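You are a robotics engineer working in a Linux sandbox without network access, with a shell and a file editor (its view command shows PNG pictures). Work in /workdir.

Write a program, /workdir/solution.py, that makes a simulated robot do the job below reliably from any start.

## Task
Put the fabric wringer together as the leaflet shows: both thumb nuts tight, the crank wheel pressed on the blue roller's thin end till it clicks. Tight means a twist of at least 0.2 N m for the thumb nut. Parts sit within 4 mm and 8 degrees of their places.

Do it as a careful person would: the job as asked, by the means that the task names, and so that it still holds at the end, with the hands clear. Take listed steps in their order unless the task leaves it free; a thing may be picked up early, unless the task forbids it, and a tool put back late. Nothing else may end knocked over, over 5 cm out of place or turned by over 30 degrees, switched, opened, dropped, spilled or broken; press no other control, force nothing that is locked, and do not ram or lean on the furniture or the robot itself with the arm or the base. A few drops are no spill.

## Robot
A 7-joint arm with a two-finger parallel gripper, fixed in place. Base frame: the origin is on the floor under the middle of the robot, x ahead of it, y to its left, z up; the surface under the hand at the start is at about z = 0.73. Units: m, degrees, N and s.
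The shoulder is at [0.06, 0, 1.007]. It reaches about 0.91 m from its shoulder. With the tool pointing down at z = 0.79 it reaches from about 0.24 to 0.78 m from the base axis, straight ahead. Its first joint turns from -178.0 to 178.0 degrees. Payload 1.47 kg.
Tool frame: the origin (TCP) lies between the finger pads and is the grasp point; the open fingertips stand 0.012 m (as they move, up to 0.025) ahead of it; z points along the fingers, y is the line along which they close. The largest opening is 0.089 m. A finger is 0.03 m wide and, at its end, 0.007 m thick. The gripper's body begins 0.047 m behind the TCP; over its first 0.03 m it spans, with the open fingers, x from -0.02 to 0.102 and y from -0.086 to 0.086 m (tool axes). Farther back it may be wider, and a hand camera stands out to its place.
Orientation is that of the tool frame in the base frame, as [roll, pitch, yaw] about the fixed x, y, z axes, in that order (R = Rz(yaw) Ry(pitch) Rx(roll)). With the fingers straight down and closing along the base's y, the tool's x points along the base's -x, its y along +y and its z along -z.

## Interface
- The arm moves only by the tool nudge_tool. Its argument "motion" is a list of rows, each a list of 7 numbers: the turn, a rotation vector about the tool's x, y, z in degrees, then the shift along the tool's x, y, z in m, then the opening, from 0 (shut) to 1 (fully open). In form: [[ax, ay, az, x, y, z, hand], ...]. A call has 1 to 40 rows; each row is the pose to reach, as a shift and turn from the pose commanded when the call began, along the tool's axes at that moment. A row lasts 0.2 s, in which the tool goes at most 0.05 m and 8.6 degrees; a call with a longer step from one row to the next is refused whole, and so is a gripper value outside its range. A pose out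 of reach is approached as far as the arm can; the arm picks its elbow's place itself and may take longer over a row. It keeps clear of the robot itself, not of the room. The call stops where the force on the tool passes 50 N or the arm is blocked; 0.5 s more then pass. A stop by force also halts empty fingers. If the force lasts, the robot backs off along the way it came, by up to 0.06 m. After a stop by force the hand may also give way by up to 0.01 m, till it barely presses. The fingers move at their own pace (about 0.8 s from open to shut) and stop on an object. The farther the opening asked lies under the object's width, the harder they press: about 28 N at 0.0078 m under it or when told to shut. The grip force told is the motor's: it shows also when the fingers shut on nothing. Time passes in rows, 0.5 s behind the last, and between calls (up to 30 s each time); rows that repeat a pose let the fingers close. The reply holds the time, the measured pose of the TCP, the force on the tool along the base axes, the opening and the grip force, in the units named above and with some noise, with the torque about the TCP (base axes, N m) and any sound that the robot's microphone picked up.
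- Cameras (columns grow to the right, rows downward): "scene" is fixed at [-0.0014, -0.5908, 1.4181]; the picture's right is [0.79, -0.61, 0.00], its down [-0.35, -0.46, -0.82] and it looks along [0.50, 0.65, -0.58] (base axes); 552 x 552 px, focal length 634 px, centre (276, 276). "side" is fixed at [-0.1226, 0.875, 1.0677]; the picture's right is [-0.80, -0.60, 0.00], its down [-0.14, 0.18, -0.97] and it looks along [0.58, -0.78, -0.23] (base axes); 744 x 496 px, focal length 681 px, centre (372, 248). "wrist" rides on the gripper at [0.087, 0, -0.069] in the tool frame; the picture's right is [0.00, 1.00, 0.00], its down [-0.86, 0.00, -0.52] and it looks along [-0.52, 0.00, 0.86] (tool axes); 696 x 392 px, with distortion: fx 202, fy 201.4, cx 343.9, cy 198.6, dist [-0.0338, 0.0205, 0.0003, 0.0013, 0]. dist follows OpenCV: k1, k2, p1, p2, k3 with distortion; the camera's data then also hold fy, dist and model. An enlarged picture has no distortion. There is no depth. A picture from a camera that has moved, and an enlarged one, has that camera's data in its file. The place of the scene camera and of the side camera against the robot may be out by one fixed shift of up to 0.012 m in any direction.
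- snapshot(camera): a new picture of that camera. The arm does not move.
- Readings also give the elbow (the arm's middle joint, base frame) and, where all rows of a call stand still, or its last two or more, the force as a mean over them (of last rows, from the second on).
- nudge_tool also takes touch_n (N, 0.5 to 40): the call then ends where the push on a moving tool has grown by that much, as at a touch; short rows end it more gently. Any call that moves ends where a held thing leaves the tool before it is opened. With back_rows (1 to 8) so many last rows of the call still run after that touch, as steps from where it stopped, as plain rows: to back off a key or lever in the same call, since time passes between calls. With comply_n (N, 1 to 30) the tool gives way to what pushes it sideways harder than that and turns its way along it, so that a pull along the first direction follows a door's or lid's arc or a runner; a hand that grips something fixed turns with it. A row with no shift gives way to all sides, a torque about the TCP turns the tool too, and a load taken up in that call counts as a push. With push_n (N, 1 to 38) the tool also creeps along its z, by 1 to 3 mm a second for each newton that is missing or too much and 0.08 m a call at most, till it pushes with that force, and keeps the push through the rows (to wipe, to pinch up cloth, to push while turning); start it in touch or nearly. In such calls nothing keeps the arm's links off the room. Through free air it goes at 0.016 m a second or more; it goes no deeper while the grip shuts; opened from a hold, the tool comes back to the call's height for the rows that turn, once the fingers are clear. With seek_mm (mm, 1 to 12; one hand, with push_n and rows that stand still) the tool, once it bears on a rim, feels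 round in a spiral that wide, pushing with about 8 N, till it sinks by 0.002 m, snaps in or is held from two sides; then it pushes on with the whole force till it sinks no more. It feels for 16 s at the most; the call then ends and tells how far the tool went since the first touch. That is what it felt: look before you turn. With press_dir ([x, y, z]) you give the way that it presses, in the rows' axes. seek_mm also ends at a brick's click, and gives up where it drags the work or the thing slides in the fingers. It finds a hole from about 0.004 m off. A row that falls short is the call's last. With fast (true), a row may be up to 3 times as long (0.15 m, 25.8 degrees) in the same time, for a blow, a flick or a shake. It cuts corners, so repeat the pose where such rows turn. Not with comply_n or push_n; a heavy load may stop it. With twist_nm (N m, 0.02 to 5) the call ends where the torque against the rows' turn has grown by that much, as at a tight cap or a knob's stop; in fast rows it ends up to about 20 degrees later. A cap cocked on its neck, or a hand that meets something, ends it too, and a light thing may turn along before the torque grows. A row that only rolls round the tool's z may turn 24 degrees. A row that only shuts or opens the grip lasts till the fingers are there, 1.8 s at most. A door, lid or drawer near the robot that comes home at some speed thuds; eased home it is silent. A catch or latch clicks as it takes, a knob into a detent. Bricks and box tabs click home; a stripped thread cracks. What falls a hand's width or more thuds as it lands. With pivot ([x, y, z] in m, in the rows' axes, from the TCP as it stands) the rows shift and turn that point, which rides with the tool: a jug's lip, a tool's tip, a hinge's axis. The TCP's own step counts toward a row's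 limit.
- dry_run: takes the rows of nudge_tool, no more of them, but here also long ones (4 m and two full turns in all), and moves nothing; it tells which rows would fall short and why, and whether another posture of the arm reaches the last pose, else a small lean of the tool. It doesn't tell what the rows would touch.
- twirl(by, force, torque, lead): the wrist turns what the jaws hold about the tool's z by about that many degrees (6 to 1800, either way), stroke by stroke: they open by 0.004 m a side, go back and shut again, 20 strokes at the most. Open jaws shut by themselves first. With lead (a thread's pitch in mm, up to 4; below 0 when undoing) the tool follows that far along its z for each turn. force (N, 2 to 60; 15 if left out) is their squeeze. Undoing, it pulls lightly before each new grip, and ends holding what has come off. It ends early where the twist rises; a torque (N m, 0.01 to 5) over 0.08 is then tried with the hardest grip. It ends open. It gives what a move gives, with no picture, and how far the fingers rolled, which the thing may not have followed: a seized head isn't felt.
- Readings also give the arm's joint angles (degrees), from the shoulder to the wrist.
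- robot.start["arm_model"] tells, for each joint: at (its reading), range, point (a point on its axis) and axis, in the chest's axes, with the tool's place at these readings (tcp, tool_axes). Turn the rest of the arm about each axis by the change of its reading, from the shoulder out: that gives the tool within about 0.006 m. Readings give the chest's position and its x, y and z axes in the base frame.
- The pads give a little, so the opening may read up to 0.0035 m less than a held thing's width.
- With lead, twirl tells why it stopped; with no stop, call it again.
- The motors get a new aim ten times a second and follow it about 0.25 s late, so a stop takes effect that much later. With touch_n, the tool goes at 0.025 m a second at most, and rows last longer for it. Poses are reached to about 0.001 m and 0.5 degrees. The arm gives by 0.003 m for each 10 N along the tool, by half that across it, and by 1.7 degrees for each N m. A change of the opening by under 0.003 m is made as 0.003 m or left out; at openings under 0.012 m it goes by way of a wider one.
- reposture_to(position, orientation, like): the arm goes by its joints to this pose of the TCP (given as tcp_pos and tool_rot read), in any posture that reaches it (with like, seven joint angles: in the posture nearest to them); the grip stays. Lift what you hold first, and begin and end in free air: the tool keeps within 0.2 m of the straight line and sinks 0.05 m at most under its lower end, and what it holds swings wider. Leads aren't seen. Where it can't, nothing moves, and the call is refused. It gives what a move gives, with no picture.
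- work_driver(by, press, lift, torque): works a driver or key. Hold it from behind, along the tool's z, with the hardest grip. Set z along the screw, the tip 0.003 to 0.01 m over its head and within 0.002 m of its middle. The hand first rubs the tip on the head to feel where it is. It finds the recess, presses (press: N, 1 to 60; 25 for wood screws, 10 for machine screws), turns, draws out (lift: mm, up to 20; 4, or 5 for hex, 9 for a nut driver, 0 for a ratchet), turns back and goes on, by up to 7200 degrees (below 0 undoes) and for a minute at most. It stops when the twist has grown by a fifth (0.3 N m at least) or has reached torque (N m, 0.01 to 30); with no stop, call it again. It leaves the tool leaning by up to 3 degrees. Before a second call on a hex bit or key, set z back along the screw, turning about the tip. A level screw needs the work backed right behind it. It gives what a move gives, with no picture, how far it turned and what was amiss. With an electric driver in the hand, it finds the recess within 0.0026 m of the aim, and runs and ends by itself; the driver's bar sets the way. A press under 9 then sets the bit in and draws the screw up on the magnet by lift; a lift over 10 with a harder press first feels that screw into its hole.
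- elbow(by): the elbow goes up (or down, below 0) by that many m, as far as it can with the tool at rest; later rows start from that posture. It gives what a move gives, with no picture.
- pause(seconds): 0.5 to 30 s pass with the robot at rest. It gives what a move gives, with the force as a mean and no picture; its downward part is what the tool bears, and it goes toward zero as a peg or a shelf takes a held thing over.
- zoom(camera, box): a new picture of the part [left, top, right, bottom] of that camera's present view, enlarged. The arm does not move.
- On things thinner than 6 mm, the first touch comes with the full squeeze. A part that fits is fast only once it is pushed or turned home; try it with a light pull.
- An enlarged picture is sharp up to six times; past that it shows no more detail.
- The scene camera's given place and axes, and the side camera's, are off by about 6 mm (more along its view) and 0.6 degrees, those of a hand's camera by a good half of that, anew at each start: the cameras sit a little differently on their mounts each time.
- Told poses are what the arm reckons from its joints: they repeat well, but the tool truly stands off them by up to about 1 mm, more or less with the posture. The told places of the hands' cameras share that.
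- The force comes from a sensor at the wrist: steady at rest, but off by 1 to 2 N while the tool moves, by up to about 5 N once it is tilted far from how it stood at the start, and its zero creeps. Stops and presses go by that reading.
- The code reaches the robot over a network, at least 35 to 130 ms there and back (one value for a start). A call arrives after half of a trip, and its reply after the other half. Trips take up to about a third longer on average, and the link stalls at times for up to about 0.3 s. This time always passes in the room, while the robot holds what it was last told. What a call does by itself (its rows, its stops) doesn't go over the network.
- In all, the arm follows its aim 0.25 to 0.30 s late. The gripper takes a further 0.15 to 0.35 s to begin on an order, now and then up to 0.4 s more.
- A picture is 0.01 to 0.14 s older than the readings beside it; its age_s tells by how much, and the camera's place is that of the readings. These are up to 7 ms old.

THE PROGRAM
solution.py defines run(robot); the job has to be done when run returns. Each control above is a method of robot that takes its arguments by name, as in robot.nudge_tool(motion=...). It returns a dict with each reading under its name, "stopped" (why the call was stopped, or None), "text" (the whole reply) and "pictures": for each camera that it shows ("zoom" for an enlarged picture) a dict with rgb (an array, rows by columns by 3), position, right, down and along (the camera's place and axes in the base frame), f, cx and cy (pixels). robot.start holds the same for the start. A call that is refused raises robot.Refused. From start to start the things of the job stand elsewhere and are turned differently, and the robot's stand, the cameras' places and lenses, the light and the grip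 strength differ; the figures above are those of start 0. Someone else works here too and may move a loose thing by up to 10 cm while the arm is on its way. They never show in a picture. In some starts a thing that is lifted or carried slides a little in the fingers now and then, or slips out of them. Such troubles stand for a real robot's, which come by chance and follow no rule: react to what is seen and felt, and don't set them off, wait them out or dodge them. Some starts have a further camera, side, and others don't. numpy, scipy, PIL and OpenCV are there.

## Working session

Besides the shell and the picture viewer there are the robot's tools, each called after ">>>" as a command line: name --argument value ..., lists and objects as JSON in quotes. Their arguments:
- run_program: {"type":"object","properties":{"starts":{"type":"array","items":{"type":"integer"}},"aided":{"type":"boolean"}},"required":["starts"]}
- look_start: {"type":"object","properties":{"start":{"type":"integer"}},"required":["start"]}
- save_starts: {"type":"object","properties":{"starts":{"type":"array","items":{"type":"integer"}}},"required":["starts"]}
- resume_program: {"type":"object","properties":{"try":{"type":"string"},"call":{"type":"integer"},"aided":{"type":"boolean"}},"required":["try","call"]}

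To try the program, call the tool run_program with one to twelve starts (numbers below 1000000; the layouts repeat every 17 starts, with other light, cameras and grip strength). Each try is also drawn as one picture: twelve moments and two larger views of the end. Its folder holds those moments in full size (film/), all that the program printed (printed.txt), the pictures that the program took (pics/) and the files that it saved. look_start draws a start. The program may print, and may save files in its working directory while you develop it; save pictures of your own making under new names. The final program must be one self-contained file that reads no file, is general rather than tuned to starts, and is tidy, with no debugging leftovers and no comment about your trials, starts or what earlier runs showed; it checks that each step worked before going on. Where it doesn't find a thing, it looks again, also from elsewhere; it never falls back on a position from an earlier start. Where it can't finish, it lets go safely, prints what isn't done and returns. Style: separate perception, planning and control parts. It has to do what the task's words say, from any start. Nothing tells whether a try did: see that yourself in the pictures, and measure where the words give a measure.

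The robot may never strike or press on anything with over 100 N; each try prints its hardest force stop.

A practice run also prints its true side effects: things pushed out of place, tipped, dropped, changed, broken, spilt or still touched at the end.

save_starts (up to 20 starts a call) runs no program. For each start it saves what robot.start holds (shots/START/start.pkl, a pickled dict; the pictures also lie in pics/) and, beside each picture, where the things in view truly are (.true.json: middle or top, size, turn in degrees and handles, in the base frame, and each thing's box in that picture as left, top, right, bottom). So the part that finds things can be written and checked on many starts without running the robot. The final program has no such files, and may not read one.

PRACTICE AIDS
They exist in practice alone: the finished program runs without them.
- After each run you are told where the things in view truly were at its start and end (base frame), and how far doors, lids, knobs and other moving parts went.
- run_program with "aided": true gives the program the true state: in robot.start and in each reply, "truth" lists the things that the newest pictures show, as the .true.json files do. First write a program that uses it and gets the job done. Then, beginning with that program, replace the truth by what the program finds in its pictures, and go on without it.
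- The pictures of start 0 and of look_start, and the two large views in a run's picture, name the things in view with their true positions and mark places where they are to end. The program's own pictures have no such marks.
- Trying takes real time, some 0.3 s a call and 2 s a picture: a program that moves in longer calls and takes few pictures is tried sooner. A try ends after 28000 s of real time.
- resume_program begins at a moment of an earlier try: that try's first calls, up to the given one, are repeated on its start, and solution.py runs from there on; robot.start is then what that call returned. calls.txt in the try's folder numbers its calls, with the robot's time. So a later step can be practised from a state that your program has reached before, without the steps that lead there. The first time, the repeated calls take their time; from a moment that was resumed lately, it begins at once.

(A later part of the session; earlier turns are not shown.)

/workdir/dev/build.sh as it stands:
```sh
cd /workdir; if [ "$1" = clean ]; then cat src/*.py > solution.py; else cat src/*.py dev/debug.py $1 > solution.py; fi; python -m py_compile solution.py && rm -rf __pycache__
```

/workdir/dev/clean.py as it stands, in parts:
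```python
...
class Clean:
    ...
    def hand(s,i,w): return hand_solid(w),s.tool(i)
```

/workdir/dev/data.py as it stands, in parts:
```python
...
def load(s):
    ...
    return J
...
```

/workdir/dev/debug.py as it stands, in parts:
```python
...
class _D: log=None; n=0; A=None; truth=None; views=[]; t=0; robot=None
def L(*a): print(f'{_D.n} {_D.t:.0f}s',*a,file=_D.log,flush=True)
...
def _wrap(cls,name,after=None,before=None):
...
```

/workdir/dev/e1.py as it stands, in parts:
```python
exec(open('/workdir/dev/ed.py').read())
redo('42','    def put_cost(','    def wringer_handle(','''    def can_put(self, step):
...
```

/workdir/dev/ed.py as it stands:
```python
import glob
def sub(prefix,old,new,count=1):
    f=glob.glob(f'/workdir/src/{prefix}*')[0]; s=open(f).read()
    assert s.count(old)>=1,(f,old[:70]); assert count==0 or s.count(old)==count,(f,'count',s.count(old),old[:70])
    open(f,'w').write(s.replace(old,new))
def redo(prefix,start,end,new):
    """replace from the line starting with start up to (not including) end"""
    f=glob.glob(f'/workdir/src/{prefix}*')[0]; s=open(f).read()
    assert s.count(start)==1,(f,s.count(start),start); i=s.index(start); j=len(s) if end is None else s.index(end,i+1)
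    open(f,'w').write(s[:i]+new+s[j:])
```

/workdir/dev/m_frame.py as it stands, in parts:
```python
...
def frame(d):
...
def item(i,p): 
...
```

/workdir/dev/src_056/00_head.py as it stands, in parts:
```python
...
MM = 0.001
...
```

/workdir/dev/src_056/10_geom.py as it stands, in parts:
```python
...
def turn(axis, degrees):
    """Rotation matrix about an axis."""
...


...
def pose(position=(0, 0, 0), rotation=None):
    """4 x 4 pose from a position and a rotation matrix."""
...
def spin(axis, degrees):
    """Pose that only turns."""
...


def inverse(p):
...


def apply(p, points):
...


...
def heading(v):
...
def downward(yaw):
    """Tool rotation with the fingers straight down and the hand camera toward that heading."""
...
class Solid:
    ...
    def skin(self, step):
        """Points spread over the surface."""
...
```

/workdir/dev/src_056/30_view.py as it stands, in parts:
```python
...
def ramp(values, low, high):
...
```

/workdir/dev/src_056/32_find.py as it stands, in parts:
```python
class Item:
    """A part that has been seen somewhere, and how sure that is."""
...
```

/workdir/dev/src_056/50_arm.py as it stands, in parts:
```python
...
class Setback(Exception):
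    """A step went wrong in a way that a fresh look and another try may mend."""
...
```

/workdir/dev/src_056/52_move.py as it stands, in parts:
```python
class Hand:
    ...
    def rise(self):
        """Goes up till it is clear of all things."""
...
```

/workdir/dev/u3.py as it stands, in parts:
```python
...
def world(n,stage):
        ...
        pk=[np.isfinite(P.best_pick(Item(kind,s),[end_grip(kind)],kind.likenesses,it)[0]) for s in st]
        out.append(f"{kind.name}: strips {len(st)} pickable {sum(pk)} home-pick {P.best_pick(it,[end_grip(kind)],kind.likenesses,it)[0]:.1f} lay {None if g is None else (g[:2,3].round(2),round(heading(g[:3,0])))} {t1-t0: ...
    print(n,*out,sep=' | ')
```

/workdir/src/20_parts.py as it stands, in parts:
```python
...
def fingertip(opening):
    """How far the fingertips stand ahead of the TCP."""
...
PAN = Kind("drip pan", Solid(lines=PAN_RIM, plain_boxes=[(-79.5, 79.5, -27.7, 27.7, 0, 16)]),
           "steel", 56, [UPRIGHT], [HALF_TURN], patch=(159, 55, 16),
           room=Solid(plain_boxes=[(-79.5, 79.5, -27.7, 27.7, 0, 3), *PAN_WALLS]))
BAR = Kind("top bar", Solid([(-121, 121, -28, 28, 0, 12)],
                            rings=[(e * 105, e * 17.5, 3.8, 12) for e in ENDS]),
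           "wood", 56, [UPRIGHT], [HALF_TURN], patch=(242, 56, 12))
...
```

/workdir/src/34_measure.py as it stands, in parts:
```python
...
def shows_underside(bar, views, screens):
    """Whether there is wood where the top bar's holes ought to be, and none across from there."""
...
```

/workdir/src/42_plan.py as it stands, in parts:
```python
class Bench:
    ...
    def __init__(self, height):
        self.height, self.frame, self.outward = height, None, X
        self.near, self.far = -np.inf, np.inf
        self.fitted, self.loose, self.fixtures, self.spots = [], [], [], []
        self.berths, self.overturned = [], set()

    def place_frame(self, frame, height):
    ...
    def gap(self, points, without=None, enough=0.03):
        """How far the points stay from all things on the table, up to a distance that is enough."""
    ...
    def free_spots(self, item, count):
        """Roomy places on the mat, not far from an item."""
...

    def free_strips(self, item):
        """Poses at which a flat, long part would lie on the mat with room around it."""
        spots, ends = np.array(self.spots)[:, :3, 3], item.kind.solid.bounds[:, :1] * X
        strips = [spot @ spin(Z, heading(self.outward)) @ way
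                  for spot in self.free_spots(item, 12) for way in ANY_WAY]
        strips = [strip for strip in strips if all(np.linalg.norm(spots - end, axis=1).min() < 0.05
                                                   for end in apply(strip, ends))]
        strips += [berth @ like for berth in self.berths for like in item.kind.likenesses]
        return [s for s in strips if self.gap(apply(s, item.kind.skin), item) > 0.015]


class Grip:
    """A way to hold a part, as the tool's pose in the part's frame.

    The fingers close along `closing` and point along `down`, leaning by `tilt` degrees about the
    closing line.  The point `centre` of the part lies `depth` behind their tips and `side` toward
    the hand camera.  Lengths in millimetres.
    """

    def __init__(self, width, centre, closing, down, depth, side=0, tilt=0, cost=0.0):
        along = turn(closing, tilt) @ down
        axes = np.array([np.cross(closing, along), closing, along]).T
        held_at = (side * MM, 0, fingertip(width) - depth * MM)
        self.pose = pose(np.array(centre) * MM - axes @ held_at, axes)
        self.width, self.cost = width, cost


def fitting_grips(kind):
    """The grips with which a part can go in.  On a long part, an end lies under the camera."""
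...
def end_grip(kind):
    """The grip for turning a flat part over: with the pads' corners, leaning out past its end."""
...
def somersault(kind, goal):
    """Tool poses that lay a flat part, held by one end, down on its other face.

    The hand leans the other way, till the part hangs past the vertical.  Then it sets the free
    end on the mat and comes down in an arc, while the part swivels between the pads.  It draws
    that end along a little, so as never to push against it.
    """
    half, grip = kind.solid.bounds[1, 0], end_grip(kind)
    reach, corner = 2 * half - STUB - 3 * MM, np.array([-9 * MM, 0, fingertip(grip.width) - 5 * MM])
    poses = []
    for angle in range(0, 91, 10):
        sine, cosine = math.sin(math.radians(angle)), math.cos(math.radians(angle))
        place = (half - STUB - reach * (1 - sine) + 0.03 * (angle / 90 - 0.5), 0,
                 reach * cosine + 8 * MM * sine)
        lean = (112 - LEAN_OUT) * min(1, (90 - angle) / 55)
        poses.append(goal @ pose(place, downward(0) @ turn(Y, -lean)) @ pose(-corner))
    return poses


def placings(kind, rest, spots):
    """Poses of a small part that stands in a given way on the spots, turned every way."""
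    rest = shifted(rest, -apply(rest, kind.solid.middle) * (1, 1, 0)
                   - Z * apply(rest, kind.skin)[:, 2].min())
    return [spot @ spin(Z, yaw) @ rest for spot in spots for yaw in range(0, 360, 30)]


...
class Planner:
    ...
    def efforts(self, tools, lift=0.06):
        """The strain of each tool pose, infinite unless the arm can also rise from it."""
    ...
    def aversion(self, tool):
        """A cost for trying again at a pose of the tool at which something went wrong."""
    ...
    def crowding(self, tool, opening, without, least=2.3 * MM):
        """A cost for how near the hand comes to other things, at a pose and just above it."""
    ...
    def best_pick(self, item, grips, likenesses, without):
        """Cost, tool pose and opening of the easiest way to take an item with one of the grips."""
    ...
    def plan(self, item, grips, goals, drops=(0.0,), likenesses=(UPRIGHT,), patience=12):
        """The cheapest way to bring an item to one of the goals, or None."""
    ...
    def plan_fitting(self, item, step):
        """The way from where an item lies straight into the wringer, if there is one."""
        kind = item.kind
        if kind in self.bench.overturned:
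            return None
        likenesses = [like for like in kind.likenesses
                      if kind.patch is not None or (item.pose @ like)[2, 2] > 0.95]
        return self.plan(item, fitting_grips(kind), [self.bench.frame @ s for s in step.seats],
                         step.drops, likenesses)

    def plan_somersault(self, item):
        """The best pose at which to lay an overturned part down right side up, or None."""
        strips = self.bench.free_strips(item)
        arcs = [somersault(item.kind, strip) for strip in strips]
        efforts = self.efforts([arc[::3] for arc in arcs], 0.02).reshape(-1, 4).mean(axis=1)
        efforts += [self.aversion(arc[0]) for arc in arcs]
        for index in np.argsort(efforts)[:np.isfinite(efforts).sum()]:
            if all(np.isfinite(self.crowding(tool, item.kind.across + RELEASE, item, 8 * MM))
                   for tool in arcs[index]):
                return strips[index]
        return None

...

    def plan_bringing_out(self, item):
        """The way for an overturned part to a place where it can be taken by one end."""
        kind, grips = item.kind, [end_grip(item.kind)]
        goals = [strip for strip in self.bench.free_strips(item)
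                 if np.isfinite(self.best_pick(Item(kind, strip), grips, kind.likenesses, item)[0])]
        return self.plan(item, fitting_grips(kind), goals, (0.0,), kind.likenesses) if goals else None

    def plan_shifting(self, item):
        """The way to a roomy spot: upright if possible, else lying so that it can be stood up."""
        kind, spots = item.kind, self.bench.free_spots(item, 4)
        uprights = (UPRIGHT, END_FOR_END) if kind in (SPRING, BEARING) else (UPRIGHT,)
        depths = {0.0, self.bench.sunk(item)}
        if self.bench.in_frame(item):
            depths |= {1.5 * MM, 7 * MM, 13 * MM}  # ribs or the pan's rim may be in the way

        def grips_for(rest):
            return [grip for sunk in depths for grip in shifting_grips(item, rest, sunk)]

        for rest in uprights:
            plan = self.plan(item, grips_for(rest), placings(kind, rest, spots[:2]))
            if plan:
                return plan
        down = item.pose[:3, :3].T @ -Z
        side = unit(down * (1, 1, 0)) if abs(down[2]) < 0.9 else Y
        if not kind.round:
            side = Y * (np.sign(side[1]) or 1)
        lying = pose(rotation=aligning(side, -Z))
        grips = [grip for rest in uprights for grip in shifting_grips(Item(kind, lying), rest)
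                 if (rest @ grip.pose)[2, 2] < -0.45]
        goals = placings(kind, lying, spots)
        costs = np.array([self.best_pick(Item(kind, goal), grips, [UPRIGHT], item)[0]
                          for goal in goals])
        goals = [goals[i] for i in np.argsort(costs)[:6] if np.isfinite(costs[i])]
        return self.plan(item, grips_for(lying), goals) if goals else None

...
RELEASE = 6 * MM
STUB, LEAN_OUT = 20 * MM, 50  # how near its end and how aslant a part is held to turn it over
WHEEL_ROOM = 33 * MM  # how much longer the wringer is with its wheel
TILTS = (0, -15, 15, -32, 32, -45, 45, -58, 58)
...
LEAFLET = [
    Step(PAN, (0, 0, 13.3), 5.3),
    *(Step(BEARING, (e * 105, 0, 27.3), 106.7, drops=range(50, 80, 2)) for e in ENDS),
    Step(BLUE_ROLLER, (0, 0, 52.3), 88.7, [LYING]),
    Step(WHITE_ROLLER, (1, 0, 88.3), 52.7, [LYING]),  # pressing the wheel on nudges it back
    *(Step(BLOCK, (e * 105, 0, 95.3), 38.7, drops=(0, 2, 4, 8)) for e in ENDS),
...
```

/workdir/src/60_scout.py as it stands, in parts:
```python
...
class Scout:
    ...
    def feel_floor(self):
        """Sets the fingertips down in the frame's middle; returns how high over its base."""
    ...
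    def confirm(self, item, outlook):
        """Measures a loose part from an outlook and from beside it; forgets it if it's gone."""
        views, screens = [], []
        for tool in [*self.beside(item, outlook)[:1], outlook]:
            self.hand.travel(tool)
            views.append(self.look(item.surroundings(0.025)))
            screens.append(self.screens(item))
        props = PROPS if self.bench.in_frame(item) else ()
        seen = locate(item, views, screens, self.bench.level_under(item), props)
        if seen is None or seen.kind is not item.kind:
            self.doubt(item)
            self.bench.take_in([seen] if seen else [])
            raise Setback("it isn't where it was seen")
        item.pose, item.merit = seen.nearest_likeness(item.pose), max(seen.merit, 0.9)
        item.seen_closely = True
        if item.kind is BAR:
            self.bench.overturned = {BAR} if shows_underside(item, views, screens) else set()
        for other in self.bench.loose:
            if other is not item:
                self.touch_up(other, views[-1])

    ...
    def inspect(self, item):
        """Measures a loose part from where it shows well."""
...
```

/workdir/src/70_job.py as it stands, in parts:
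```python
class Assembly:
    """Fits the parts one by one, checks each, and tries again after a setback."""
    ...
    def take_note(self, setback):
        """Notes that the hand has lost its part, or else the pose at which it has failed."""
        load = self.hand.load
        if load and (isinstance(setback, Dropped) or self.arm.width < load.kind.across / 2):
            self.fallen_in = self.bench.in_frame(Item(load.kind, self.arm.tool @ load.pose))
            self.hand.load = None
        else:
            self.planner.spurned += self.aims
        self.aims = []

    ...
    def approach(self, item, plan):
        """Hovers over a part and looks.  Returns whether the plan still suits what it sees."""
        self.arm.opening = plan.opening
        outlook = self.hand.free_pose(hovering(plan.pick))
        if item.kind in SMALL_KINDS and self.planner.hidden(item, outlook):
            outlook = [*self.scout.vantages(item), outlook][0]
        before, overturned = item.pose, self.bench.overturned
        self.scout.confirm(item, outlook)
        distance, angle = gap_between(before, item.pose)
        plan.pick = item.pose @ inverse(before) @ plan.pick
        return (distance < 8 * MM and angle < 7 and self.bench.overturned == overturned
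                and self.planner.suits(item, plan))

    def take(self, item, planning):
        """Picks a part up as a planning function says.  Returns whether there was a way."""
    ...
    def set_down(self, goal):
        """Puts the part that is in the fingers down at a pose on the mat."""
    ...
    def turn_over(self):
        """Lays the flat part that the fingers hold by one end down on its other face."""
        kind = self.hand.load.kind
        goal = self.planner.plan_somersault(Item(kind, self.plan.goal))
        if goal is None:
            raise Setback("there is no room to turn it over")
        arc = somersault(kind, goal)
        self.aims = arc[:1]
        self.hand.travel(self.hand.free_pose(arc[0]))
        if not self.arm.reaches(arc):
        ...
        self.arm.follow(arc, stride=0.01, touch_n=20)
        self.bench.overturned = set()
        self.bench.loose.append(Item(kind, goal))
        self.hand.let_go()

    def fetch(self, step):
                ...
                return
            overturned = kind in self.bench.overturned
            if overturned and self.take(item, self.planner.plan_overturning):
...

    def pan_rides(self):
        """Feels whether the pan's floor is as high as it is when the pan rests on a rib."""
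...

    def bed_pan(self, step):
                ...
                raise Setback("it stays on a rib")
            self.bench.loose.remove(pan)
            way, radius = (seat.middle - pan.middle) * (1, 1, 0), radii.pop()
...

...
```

View /workdir/runs/058_start120/film.png

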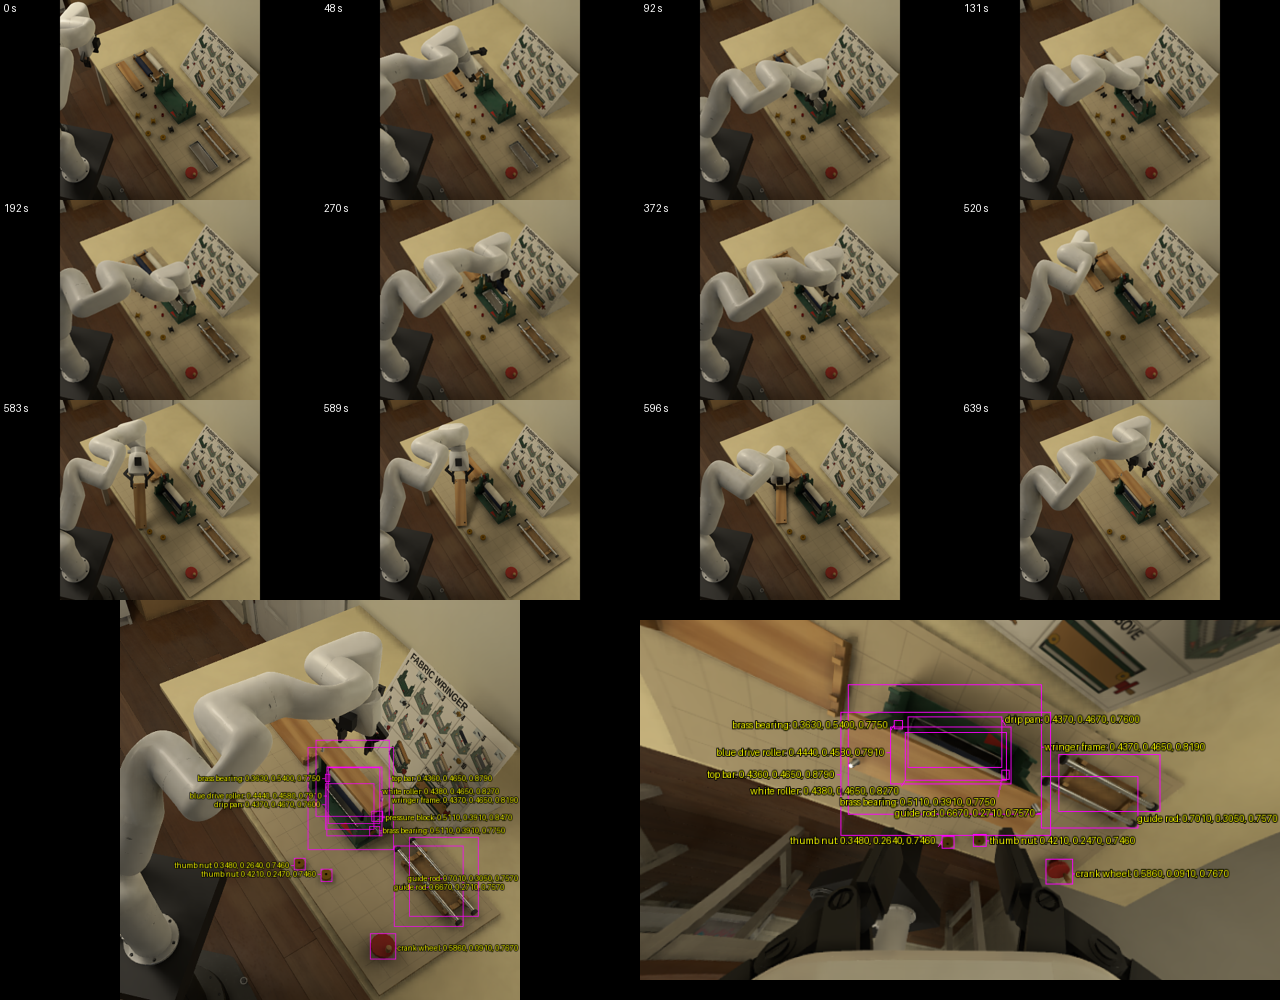

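```bash
cd /workdir && python3 - <<'E'
exec(open('dev/ed.py').read())
sub('42','''        self.fitted, self.loose, self.fixtures, self.spots = [], [], [], []
        self.berths, self.overturned = [], set()
''','''        self.fitted, self.loose, self.fixtures, self.spots, self.berths = [], [], [], [], []
        self.overturned = None  # the kind of a flat part that is known to lie on its wrong face
''')
redo('42','    def free_strips(self, item):','\n\nclass Grip','''    def free_strips(self, item, run_up=0.0):
        """Poses on the mat with room for a flat part, and for a run-up along its length."""
        spots, ends = np.array(self.spots)[:, :3, 3], item.kind.solid.bounds[:, :1] * X
        strips = [spot @ spin(Z, heading(self.outward) + yaw)
                  for spot in self.free_spots(item, 30) for yaw in range(0, 360, 15)]
        strips = [strip for strip in strips if all(np.linalg.norm(spots - end, axis=1).min() < 0.05
                                                   for end in apply(strip, ends))]
        strips += [berth @ like for berth in self.berths for like in item.kind.likenesses]
        outline = np.vstack([item.kind.skin[::3] - back * X for back in (0, run_up)])
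        return [strip for strip in strips if self.gap(apply(strip, outline), item, 0.02) > 0.012]
''')
redo('42','    half, grip = kind.solid.bounds[1, 0], end_grip(kind)','\n\ndef placings','''    half, tip = kind.solid.bounds[1, 0], fingertip(kind.across)
    radius, swivel = 2 * half - STUB - 3 * MM, pose((-9 * MM, 0, tip - 5 * MM))
    poses = []
    for angle in np.linspace(15, 90, 10):
        sine, cosine = math.sin(math.radians(angle)), math.cos(math.radians(angle))
        behind = radius * (1 - sine) + 0.03 * (1 - angle / 90)
        place = (half - STUB - behind, 0, radius * cosine + 8 * MM * sine)
        lean = LEAN_BACK * min(1, (90 - angle) / 55)
        poses.append(goal @ pose(place, downward(0) @ turn(Y, -lean)) @ inverse(swivel))
    return poses
''')
sub('42','''STUB, LEAN_OUT = 20 * MM, 50  # how near its end and how aslant a part is held to turn it over
''','''STUB, LEAN_OUT, LEAN_BACK = 20 * MM, 50, 62  # how a flat part is held and swung to turn it over
''')
sub('42','        if kind in self.bench.overturned:','        if kind is self.bench.overturned:')
sub('42','        strips = self.bench.free_strips(item)\n','        strips = self.bench.free_strips(item, 0.05)\n')
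redo('42','    def plan_bringing_out(self, item):','    def plan_shifting','''    def plan_bringing_out(self, item):
        """The way for an overturned part to a place where it can be taken by one end."""
        kind, grip, likenesses = item.kind, end_grip(item.kind), item.kind.likenesses
        goals = [strip for strip in self.bench.free_strips(item)
                 if np.isfinite(self.best_pick(Item(kind, strip), [grip], likenesses, item)[0])]
        return self.plan(item, fitting_grips(kind), goals, likenesses=likenesses) if goals else None

''')
sub('60','{BAR} if shows_underside(item, views, screens) else set()','BAR if shows_underside(item, views, screens) else None')
sub('70','self.bench.overturned == overturned','self.bench.overturned is overturned')
sub('70','        self.bench.overturned = set()\n','        self.bench.overturned = None\n')
sub('70','overturned = kind in self.bench.overturned','overturned = kind is self.bench.overturned')
sub('70','''            self.hand.load = None
        else:
            self.planner.spurned''','''            self.hand.load = self.bench.overturned = None
        else:
            self.planner.spurned''')
redo('70','    def pan_rides(self):','            self.bench.loose.remove(pan)','''    def pan_height(self):
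        """Feels how much higher the pan's floor is than it ought to be."""
        height = self.scout.feel_floor() - self.PAN_FLOOR
        self.hand.rise()
        return height

    def bed_pan(self, step):
        """Slides a pan that rides on a rib, by the fingertips on its floor, till it drops in."""
        seat = Item(PAN, self.bench.frame @ step.seats[0])
        pan, radii = copy.copy(seat), [4 * MM, 6 * MM, 4 * MM]
        while 1.2 * MM < (height := self.pan_height()) < 19 * MM:
            self.bench.loose.append(pan)
            self.scout.inspect(pan)
            if height > 9 * MM:
                self.bench.overturned = PAN
                raise Setback("it lies upside down")
            if not radii:
                raise Setback("it stays on a rib")
''')
E
sed -i 's/pk=\[np.isfinite(P.best_pick.*$/pk=[P.plan_bringing_out(it) is not None]; t2=time.time()/; s/{t1-t0:.1f}s/{t1-t0:.1f}s {t2-t1:.1f}s/' dev/u3.py; OMP_NUM_THREADS=1 python3 dev/u3.py
```

```text
0 | drip pan: strips 4 pickable 1 home-pick 3.9 lay (array([ 0.44, -0.23]), -90) 2.4s 1.5s | top bar: strips 24 pickable 1 home-pick inf lay (array([0.31, 0.17]), 75) 2.2s 1.7s
1 | drip pan: strips 16 pickable 1 home-pick inf lay (array([0.54, 0.24]), 150) 2.6s 1.6s | top bar: strips 26 pickable 1 home-pick inf lay (array([0.27, 0.4 ]), 135) 2.2s 2.1s
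2 | drip pan: strips 46 pickable 1 home-pick 3.9 lay (array([ 0.48, -0.16]), -61) 2.4s 2.3s | top bar: strips 44 pickable 1 home-pick inf lay (array([ 0.47, -0.21]), -76) 2.2s 2.3s
3 | drip pan: strips 14 pickable 1 home-pick inf lay None 2.4s 1.6s | top bar: strips 56 pickable 1 home-pick inf lay (array([0.31, 0.34]), 105) 2.2s 3.4s
4 | drip pan: strips 50 pickable 1 home-pick inf lay (array([0.57, 0.2 ]), 149) 2.5s 2.9s | top bar: strips 20 pickable 1 home-pick inf lay (array([0.31, 0.35]), 119) 2.1s 1.8s
5 | drip pan: strips 46 pickable 1 home-pick inf lay (array([ 0.39, -0.26]), 0) 2.6s 2.6s | top bar: strips 22 pickable 1 home-pick 4.1 lay (array([0.34, 0.1 ]), 90) 2.0s 1.6s
6 | drip pan: strips 20 pickable 1 home-pick inf lay None 2.3s 1.8s | top bar: strips 14 pickable 1 home-pick 3.9 lay (array([0.4 , 0.02]), 61) 2.0s 1.5s
7 | drip pan: strips 12 pickable 1 home-pick 4.0 lay (array([ 0.12, -0.39]), -76) 2.3s 1.4s | top bar: strips 44 pickable 1 home-pick inf lay (array([ 0.42, -0.06]), -1) 2.4s 3.0s
8 | drip pan: strips 12 pickable 1 home-pick inf lay (array([0.49, 0.19]), 0) 2.3s 1.4s | top bar: strips 24 pickable 1 home-pick inf lay (array([0.43, 0.27]), 120) 2.2s 2.0s
9 | drip pan: strips 4 pickable 1 home-pick inf lay None 2.4s 1.5s | top bar: strips 40 pickable 1 home-pick inf lay (array([0.25, 0.31]), 106) 2.6s 2.9s
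10 | drip pan: strips 18 pickable 1 home-pick inf lay (array([0.51, 0.21]), -15) 2.8s 2.0s | top bar: strips 38 pickable 1 home-pick inf lay (array([0.4 , 0.24]), -30) 3.0s 3.1s
11 | drip pan: strips 46 pickable 1 home-pick inf lay (array([ 0.49, -0.14]), -90) 3.0s 3.3s | top bar: strips 24 pickable 1 home-pick inf lay (array([ 0.46, -0.04]), -75) 2.7s 2.4s
12 | drip pan: strips 12 pickable 1 home-pick inf lay None 3.0s 1.8s | top bar: strips 28 pickable 1 home-pick inf lay (array([0.3 , 0.37]), 105) 2.2s 2.1s
13 | drip pan: strips 16 pickable 1 home-pick inf lay (array([0.49, 0.13]), 164) 3.0s 1.9s | top bar: strips 35 pickable 1 home-pick inf lay (array([0.42, 0.22]), -31) 2.5s 2.6s
14 | drip pan: strips 50 pickable 1 home-pick inf lay (array([0.51, 0.2 ]), -29) 2.5s 2.9s | top bar: strips 56 pickable 1 home-pick inf lay (array([0.42, 0.28]), -29) 2.5s 3.6s
15 | drip pan: strips 4 pickable 0 home-pick inf lay (array([0.59, 0.22]), -45) 2.4s 1.3s | top bar: strips 46 pickable 1 home-pick inf lay (array([0.27, 0.37]), 120) 2.4s 2.8s
16 | drip pan: strips 26 pickable 1 home-pick inf lay (array([0.56, 0.08]), 149) 2.4s 2.0s | top bar: strips 56 pickable 1 home-pick 4.0 lay (array([0.24, 0.33]), 104) 2.2s 3.3s
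```

```bash
cd /workdir && cat > dev/u4.py <<'E'
__name__='x'; exec(open('/workdir/dev/u3.py').read())
for n in (3,6,9,12):
    P=world(n,0); it=[i for i in P.bench.loose if i.kind is PAN][0]; print(n,'pan',it.pose[:2,3],'frame',P.bench.frame[:2,3])
    for s in P.bench.free_strips(it,0.05):
        arc=somersault(PAN,s); print('  ',s[:2,3],round(heading(s[:3,0])),P.efforts(arc[::3],.02),np.array([P.crowding(t,.062,it,.008) for t in arc[::3]]))
E
OMP_NUM_THREADS=1 python3 dev/u4.py
```

```text
3 pan [0.63 0.19] frame [0.44 0.47]
   [0.52 0.24] 135 [0.51 0.43 0.28 0.36] [0.   0.    inf 0.01]
   [0.52 0.24] 150 [0.66 0.56 0.35 0.45] [ 0.  0.  0. inf]
   [0.52 0.24] -15 [0.38  inf 0.25 0.16] [0. 0. 0. 0.]
   [0.63 0.19] -45 [0.59  inf 0.4  0.29] [0.   0.   0.   0.03]
   [0.63 0.19] 135 [0.63 0.54 0.37 0.47] [ 0. inf  0.  0.]
6 pan [ 0.49 -0.48] frame [ 0.54 -0.15]
   [ 0.39 -0.39] 121 [2.82 2.61 1.79  inf] [0. 0. 0. 0.]
   [ 0.39 -0.39] 136 [ inf  inf 1.99  inf] [0. 0. 0. 0.]
   [ 0.39 -0.39] -44 [0.5   inf 0.28 0.12] [ 0.  0.  0. inf]
   [ 0.44 -0.44] 1 [ inf  inf 0.42 0.25] [0. 0. 0. 0.]
   [ 0.44 -0.44] -14 [ inf  inf  inf 0.23] [0. 0. 0. 0.]
   [ 0.49 -0.48] -89 [ inf  inf  inf 0.39] [0.   0.   0.   0.01]
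   [ 0.49 -0.48] 91 [0.93 0.82 0.5  0.68] [ 0. inf  0.  0.]
9 pan [0.61 0.08] frame [0.42 0.35]
   [0.61 0.08] -44 [0.49  inf 0.32 0.22] [0.   0.   0.   0.02]
   [0.61 0.08] 136 [0.74 0.63 0.39 0.51] [ 0. inf  0.  0.]
12 pan [0.63 0.12] frame [0.49 0.34]
   [0.53 0.16] 150 [0.77 0.65 0.39 0.49] [0.08  inf  inf  inf]
   [0.53 0.16] 15 [0.33  inf 0.22 0.1 ] [0.   0.   0.   0.07]
   [0.53 0.16] 30 [0.33  inf 0.22 0.1 ] [0.   0.   0.   0.02]
   [0.63 0.12] -45 [0.55  inf 0.37 0.25] [0.   0.   0.   0.02]
   [0.63 0.12] 135 [0.69 0.59 0.38 0.5 ] [ 0. inf  0.  0.]
```

```bash
cd /workdir && python3 - <<'E'
exec(open('dev/ed.py').read())
sub('42','lean = LEAN_BACK * min(1, (90 - angle) / 55)','lean = LEAN_BACK * ramp(angle, 60, 23)')
sub('42','''        efforts = self.efforts([arc[::3] for arc in arcs], 0.02).reshape(-1, 4).mean(axis=1)
        efforts += [self.aversion(arc[0]) for arc in arcs]
        for index in np.argsort(efforts)[:np.isfinite(efforts).sum()]:
''','''        costs = np.array([self.efforts(arc, 0.02).max() + self.aversion(arc[0]) for arc in arcs])
        for index in np.argsort(costs)[:np.isfinite(costs).sum()]:
''')
E
OMP_NUM_THREADS=1 python3 dev/u3.py
```

```text
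0 | drip pan: strips 4 pickable 1 home-pick 3.9 lay (array([ 0.44, -0.23]), -90) 2.4s 1.4s | top bar: strips 24 pickable 1 home-pick inf lay (array([0.31, 0.17]), 75) 2.3s 1.7s
1 | drip pan: strips 16 pickable 1 home-pick inf lay (array([0.54, 0.24]), 135) 2.5s 2.0s | top bar: strips 26 pickable 1 home-pick inf lay (array([0.27, 0.4 ]), 135) 2.9s 2.5s
2 | drip pan: strips 46 pickable 1 home-pick 3.9 lay (array([ 0.48, -0.16]), -61) 3.2s 2.8s | top bar: strips 44 pickable 1 home-pick inf lay (array([ 0.47, -0.21]), -76) 3.2s 2.8s
3 | drip pan: strips 14 pickable 1 home-pick inf lay (array([0.52, 0.24]), -15) 2.8s 1.8s | top bar: strips 56 pickable 1 home-pick inf lay (array([0.31, 0.34]), 105) 3.6s 4.2s
4 | drip pan: strips 50 pickable 1 home-pick inf lay (array([0.67, 0.15]), 134) 3.3s 3.4s | top bar: strips 20 pickable 1 home-pick inf lay (array([0.31, 0.35]), 119) 2.7s 2.2s
5 | drip pan: strips 46 pickable 1 home-pick inf lay (array([ 0.39, -0.26]), 0) 3.5s 3.3s | top bar: strips 22 pickable 1 home-pick 4.1 lay (array([0.38, 0.28]), 90) 2.5s 2.0s
6 | drip pan: strips 20 pickable 1 home-pick inf lay (array([ 0.49, -0.48]), 91) 2.9s 2.1s | top bar: strips 14 pickable 1 home-pick 3.9 lay (array([0.4 , 0.02]), 61) 2.6s 1.8s
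7 | drip pan: strips 12 pickable 1 home-pick 4.0 lay (array([ 0.12, -0.39]), -76) 3.0s 1.7s | top bar: strips 44 pickable 1 home-pick inf lay (array([ 0.42, -0.06]), -1) 3.7s 3.6s
8 | drip pan: strips 12 pickable 1 home-pick inf lay (array([0.49, 0.19]), 0) 2.9s 1.8s | top bar: strips 24 pickable 1 home-pick inf lay (array([0.3 , 0.41]), 135) 3.0s 2.5s
9 | drip pan: strips 4 pickable 1 home-pick inf lay (array([0.62, 0.08]), -44) 2.8s 1.6s | top bar: strips 40 pickable 1 home-pick inf lay (array([0.25, 0.31]), 106) 3.3s 3.0s
10 | drip pan: strips 18 pickable 1 home-pick inf lay (array([0.51, 0.21]), -15) 3.1s 2.0s | top bar: strips 38 pickable 1 home-pick inf lay (array([0.4 , 0.24]), -30) 3.3s 2.9s
11 | drip pan: strips 46 pickable 1 home-pick inf lay (array([ 0.49, -0.14]), -90) 3.7s 3.4s | top bar: strips 24 pickable 1 home-pick inf lay (array([0.48, 0.13]), 60) 2.8s 2.4s
12 | drip pan: strips 12 pickable 1 home-pick inf lay (array([0.53, 0.16]), 30) 2.9s 1.7s | top bar: strips 28 pickable 1 home-pick inf lay (array([0.3 , 0.37]), 105) 2.6s 2.3s
13 | drip pan: strips 16 pickable 1 home-pick inf lay (array([0.63, 0.13]), -46) 3.0s 2.0s | top bar: strips 35 pickable 1 home-pick inf lay (array([0.24, 0.4 ]), 104) 3.3s 2.8s
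14 | drip pan: strips 50 pickable 1 home-pick inf lay (array([0.51, 0.2 ]), -29) 3.3s 3.2s | top bar: strips 56 pickable 1 home-pick inf lay (array([0.42, 0.28]), -29) 3.5s 4.1s
15 | drip pan: strips 4 pickable 0 home-pick inf lay (array([0.59, 0.22]), -45) 2.7s 1.4s | top bar: strips 46 pickable 1 home-pick inf lay (array([0.27, 0.37]), 120) 3.5s 3.3s
16 | drip pan: strips 26 pickable 1 home-pick inf lay (array([0.56, 0.08]), 44) 3.1s 2.6s | top bar: strips 56 pickable 1 home-pick 4.0 lay (array([0.24, 0.33]), 104) 3.6s 3.9s
```

```bash
cd /workdir && cat > dev/x_5.py <<'E'
def _true_of(name):
    t=_D.A.arm.robot.r.snapshot(camera='scene')['truth']; t=t if isinstance(t,list) else t['things']
    return [(np.array(x['centre'])*1e3,x['yaw'],x['tilt']) for x in t if x['name']==name]
_wrap(Assembly,'turn_over',lambda r,b,s:L('  >> turned',s.bench.loose[-1].pose[:3,3]*1e3,_true_of(b)),lambda s:s.hand.load.kind.name)
_under=shows_underside
def _spoil(s,kind):
    global shows_underside
    shows_underside=lambda *a:True
    try:
        for _ in range(3):
            s.bench.overturned=kind; item=[i for i in s.bench.loose if i.kind is kind][0]
            if s.take(item,s.planner.plan_overturning): s.plan.shifting=True; s.turn_over(); break
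            if s.take(item,s.planner.plan_bringing_out): s.plan.shifting=True; s.set_down(s.plan.goal)
            else: L('SPOIL no way'); break
    finally: shows_underside=_under; s.bench.overturned=None
    L('SPOILT')
_fit2=Assembly.fit
def _f(s,st):
    if st.kind in(PAN,BAR) and s.attempt==1: _spoil(s,st.kind)
    _fit2(s,st)
Assembly.fit=_f
LEAFLET[10:]=[]
E
bash dev/build.sh dev/x_5.py
```

```text
(no output)
```

>>> run_program --starts '[139,140,142,145]' --aided true

```text
start 139: the program ran to its end; ended at 1188 s after 745 calls; force stops 0; side effects: none; picture: runs/059_start139/film.png
truly, at the start (base frame, m): wringer frame middle [0.437, 0.465, 0.819], turned -45.0 degrees; drip pan middle [0.628, 0.189, 0.747], turned -45.0 degrees; blue drive roller middle [0.221, 0.667, 0.764], turned -135.0 degrees; white roller middle [0.265, 0.725, 0.764], turned -135.0 degrees; top bar middle [0.144, 0.603, 0.745], turned -45.0 degrees; brass bearing middle [0.322, 0.276, 0.748], turned 129.0 degrees; pressure block middle [0.39, 0.204, 0.752], turned 25.0 degrees; red spring middle [0.243, 0.424, 0.749], turned -4.0 degrees; guide rod middle [0.667, 0.271, 0.757], turned 45.0 degrees; brass bearing middle [0.277, 0.338, 0.748], turned 147.0 degrees; pressure block middle [0.32, 0.364, 0.752], turned -51.0 degrees; red spring middle [0.442, 0.315, 0.749], turned -128.0 degrees; guide rod middle [0.701, 0.305, 0.757], turned 45.0 degrees; thumb nut middle [0.535, 0.325, 0.746], turned -50.0 degrees; thumb nut middle [0.521, 0.162, 0.746], turned -45.0 degrees; crank wheel middle [0.585, 0.091, 0.767], turned -45.0 degrees
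truly, at the end (base frame, m): wringer frame middle [0.437, 0.465, 0.819], turned -45.0 degrees; drip pan middle [0.437, 0.466, 0.76], turned -45.0 degrees; blue drive roller middle [0.444, 0.459, 0.791], turned -135.0 degrees; white roller middle [0.438, 0.465, 0.827], turned -135.0 degrees; top bar middle [0.436, 0.466, 0.879], turned -45.0 degrees; brass bearing middle [0.512, 0.391, 0.775], turned 135.0 degrees; pressure block middle [0.511, 0.391, 0.847], turned -45.0 degrees; red spring middle [0.511, 0.39, 0.862], turned -31.0 degrees; guide rod middle [0.667, 0.271, 0.757], turned 45.0 degrees; brass bearing middle [0.363, 0.539, 0.775], turned 135.0 degrees; pressure block middle [0.363, 0.54, 0.847], turned -45.0 degrees; red spring middle [0.364, 0.54, 0.862], turned -90.0 degrees; guide rod middle [0.701, 0.305, 0.757], turned 45.0 degrees; thumb nut middle [0.535, 0.325, 0.746], turned -50.0 degrees; thumb nut middle [0.519, 0.153, 0.746], turned -44.0 degrees; crank wheel middle [0.586, 0.091, 0.767], turned -45.0 degrees
drip pan: the hand can't get at it
pressure block: the hand can't get at it
pressure block: it isn't where it was seen
pressure block: it isn't where it was seen
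pressure block: it isn't where it was seen
pressure block: the hand can't get at it
pressure block: the hand can't get at it
pressure block: the hand can't get at it
The wringer is assembled.
real 1271 cpu 242

start 140: the program crashed; ended at 180 s after 107 calls; force stops 0; side effects: none; picture: runs/059_start140/film.png
truly, at the start (base frame, m): wringer frame middle [0.485, 0.43, 0.819], turned -46.0 degrees; drip pan middle [0.67, 0.151, 0.747], turned -46.0 degrees; blue drive roller middle [0.273, 0.636, 0.764], turned -136.0 degrees; white roller middle [0.318, 0.693, 0.764], turned -136.0 degrees; top bar middle [0.194, 0.574, 0.745], turned -46.0 degrees; brass bearing middle [0.409, 0.375, 0.748], turned -96.0 degrees; pressure block middle [0.413, 0.183, 0.752], turned 32.0 degrees; red spring middle [0.271, 0.358, 0.749], turned 29.0 degrees; guide rod middle [0.711, 0.232, 0.757], turned 44.0 degrees; brass bearing middle [0.262, 0.426, 0.748], turned 163.0 degrees; pressure block middle [0.421, 0.323, 0.752], turned -38.0 degrees; red spring middle [0.375, 0.256, 0.749], turned 40.0 degrees; guide rod middle [0.745, 0.265, 0.757], turned 44.0 degrees; thumb nut middle [0.449, 0.211, 0.746], turned 82.0 degrees; thumb nut middle [0.464, 0.28, 0.746], turned -124.0 degrees; crank wheel middle [0.626, 0.053, 0.767], turned -46.0 degrees
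truly, at the end (base frame, m): wringer frame middle [0.485, 0.43, 0.819], turned -46.0 degrees; drip pan middle [0.486, 0.43, 0.76], turned -46.0 degrees; blue drive roller middle [0.273, 0.636, 0.764], turned -136.0 degrees; white roller middle [0.318, 0.693, 0.764], turned -136.0 degrees; top bar middle [0.194, 0.574, 0.745], turned -46.0 degrees; brass bearing middle [0.409, 0.375, 0.748], turned -96.0 degrees; pressure block middle [0.413, 0.183, 0.752], turned 32.0 degrees; red spring middle [0.271, 0.358, 0.749], turned 29.0 degrees; guide rod middle [0.711, 0.232, 0.757], turned 44.0 degrees; brass bearing middle [0.262, 0.426, 0.748], turned 163.0 degrees; pressure block middle [0.421, 0.323, 0.752], turned -38.0 degrees; red spring middle [0.375, 0.256, 0.749], turned 40.0 degrees; guide rod middle [0.745, 0.265, 0.757], turned 44.0 degrees; thumb nut middle [0.449, 0.211, 0.746], turned 82.0 degrees; thumb nut middle [0.454, 0.288, 0.746], turned -129.0 degrees; crank wheel middle [0.626, 0.053, 0.767], turned -46.0 degrees
drip pan: it lies upside down
real 198 cpu 22
Traceback (most recent call last):
  File "solution.py", line 2907, in run
    try: _run(_Robot(robot))
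         ~~~~^^^^^^^^^^^^^^^
  File "solution.py", line 2793, in run
    if not assembly.persist(step.kind.name, functools.partial(assembly.fit, step)):
           ~~~~~~~~~~~~~~~~^^^^^^^^^^^^^^^^^^^^^^^^^^^^^^^^^^^^^^^^^^^^^^^^^^^^^^^
  File "solution.py", line 2408, in persist
    action()
    ~~~~~~^^
  File "solution.py", line 2943, in _f
    _fit2(s,st)
    ~~~~~^^^^^^
  File "solution.py", line 2922, in _skip
    _fit(s,st)
    ~~~~^^^^^^
  File "solution.py", line 2836, in g
    b=before(*a,**k) if before else None
      ~~~~~~^^^^^^^^
  File "solution.py", line 2886, in _step
    if not s.hand.load: _D.states[_D.n]=_pickle.dumps(_state(s))
                                        ~~~~~~~~~~~~~^^^^^^^^^^^
_pickle.PicklingError: Can't pickle <class '<run_path>.Kind'>: import of module '<run_path>' failed

start 142: the program ran to its end; ended at 589 s after 392 calls; force stops 0; side effects: none; picture: runs/059_start142/film.png
truly, at the start (base frame, m): wringer frame middle [0.543, -0.153, 0.819], turned -89.0 degrees; drip pan middle [0.486, -0.484, 0.747], turned -89.0 degrees; blue drive roller middle [0.53, 0.142, 0.764], turned -179.0 degrees; white roller middle [0.602, 0.152, 0.764], turned -179.0 degrees; top bar middle [0.43, 0.151, 0.745], turned -89.0 degrees; brass bearing middle [0.427, -0.189, 0.748], turned 89.0 degrees; pressure block middle [0.439, -0.125, 0.752], turned 39.0 degrees; red spring middle [0.393, -0.067, 0.749], turned -129.0 degrees; guide rod middle [0.571, -0.453, 0.757], turned 1.0 degrees; brass bearing middle [0.332, -0.007, 0.748], turned -7.0 degrees; pressure block middle [0.427, -0.288, 0.752], turned 140.0 degrees; red spring middle [0.352, -0.283, 0.749], turned 28.0 degrees; guide rod middle [0.619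, -0.453, 0.757], turned 1.0 degrees; thumb nut middle [0.323, -0.205, 0.746], turned 52.0 degrees; thumb nut middle [0.416, -0.239, 0.746], turned 6.0 degrees; crank wheel middle [0.387, -0.525, 0.767], turned -89.0 degrees
truly, at the end (base frame, m): wringer frame middle [0.543, -0.153, 0.819], turned -89.0 degrees; drip pan middle [0.543, -0.154, 0.76], turned -89.0 degrees; blue drive roller middle [0.543, -0.164, 0.791], turned -180.0 degrees; white roller middle [0.544, -0.154, 0.827], turned 1.0 degrees; top bar middle [0.543, -0.154, 0.879], turned 91.0 degrees; brass bearing middle [0.543, -0.048, 0.775], turned 90.0 degrees; pressure block middle [0.541, -0.048, 0.847], turned 91.0 degrees; red spring middle [0.541, -0.048, 0.862], turned -119.0 degrees; guide rod middle [0.571, -0.453, 0.757], turned 1.0 degrees; brass bearing middle [0.545, -0.258, 0.775], turned -90.0 degrees; pressure block middle [0.543, -0.258, 0.847], turned 91.0 degrees; red spring middle [0.543, -0.258, 0.862], turned 76.0 degrees; guide rod middle [0.619, -0.453, 0.757], turned 1.0 degrees; thumb nut middle [0.324, -0.205, 0.746], turned 52.0 degrees; thumb nut middle [0.416, -0.239, 0.746], turned 7.0 degrees; crank wheel middle [0.387, -0.525, 0.767], turned -89.0 degrees
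The wringer is assembled.
real 720 cpu 82

start 145: the program ran to its end; ended at 726 s after 454 calls; force stops 0; side effects: none; picture: runs/059_start145/film.png
truly, at the start (base frame, m): wringer frame middle [0.421, 0.355, 0.819], turned -44.0 degrees; drip pan middle [0.615, 0.082, 0.747], turned -44.0 degrees; blue drive roller middle [0.202, 0.553, 0.764], turned -134.0 degrees; white roller middle [0.245, 0.612, 0.764], turned -134.0 degrees; top bar middle [0.125, 0.489, 0.745], turned -44.0 degrees; brass bearing middle [0.425, 0.19, 0.748], turned 28.0 degrees; pressure block middle [0.486, 0.204, 0.752], turned -31.0 degrees; red spring middle [0.309, 0.314, 0.749], turned 108.0 degrees; guide rod middle [0.653, 0.163, 0.757], turned 46.0 degrees; brass bearing middle [0.265, 0.232, 0.748], turned -44.0 degrees; pressure block middle [0.292, 0.168, 0.752], turned 25.0 degrees; red spring middle [0.324, 0.141, 0.749], turned -152.0 degrees; guide rod middle [0.687, 0.198, 0.757], turned 46.0 degrees; thumb nut middle [0.464, 0.096, 0.746], turned -44.0 degrees; thumb nut middle [0.509, 0.053, 0.746], turned -44.0 degrees; crank wheel middle [0.574, -0.018, 0.767], turned -44.0 degrees
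truly, at the end (base frame, m): wringer frame middle [0.421, 0.355, 0.819], turned -44.0 degrees; drip pan middle [0.42, 0.355, 0.76], turned -44.0 degrees; blue drive roller middle [0.427, 0.348, 0.791], turned -134.0 degrees; white roller middle [0.421, 0.353, 0.827], turned 46.0 degrees; top bar middle [0.421, 0.354, 0.879], turned 135.0 degrees; brass bearing middle [0.496, 0.282, 0.775], turned -44.0 degrees; pressure block middle [0.345, 0.427, 0.847], turned 136.0 degrees; red spring middle [0.345, 0.427, 0.862], turned 40.0 degrees; guide rod middle [0.653, 0.164, 0.757], turned 46.0 degrees; brass bearing middle [0.346, 0.428, 0.775], turned -44.0 degrees; pressure block middle [0.496, 0.282, 0.847], turned -44.0 degrees; red spring middle [0.496, 0.282, 0.862], turned -139.0 degrees; guide rod middle [0.687, 0.198, 0.757], turned 46.0 degrees; thumb nut middle [0.456, 0.073, 0.746], turned 102.0 degrees; thumb nut middle [0.509, 0.053, 0.746], turned -44.0 degrees; crank wheel middle [0.574, -0.018, 0.767], turned -44.0 degrees
spring: it has slid in the fingers
The wringer is assembled.
real 848 cpu 89
```

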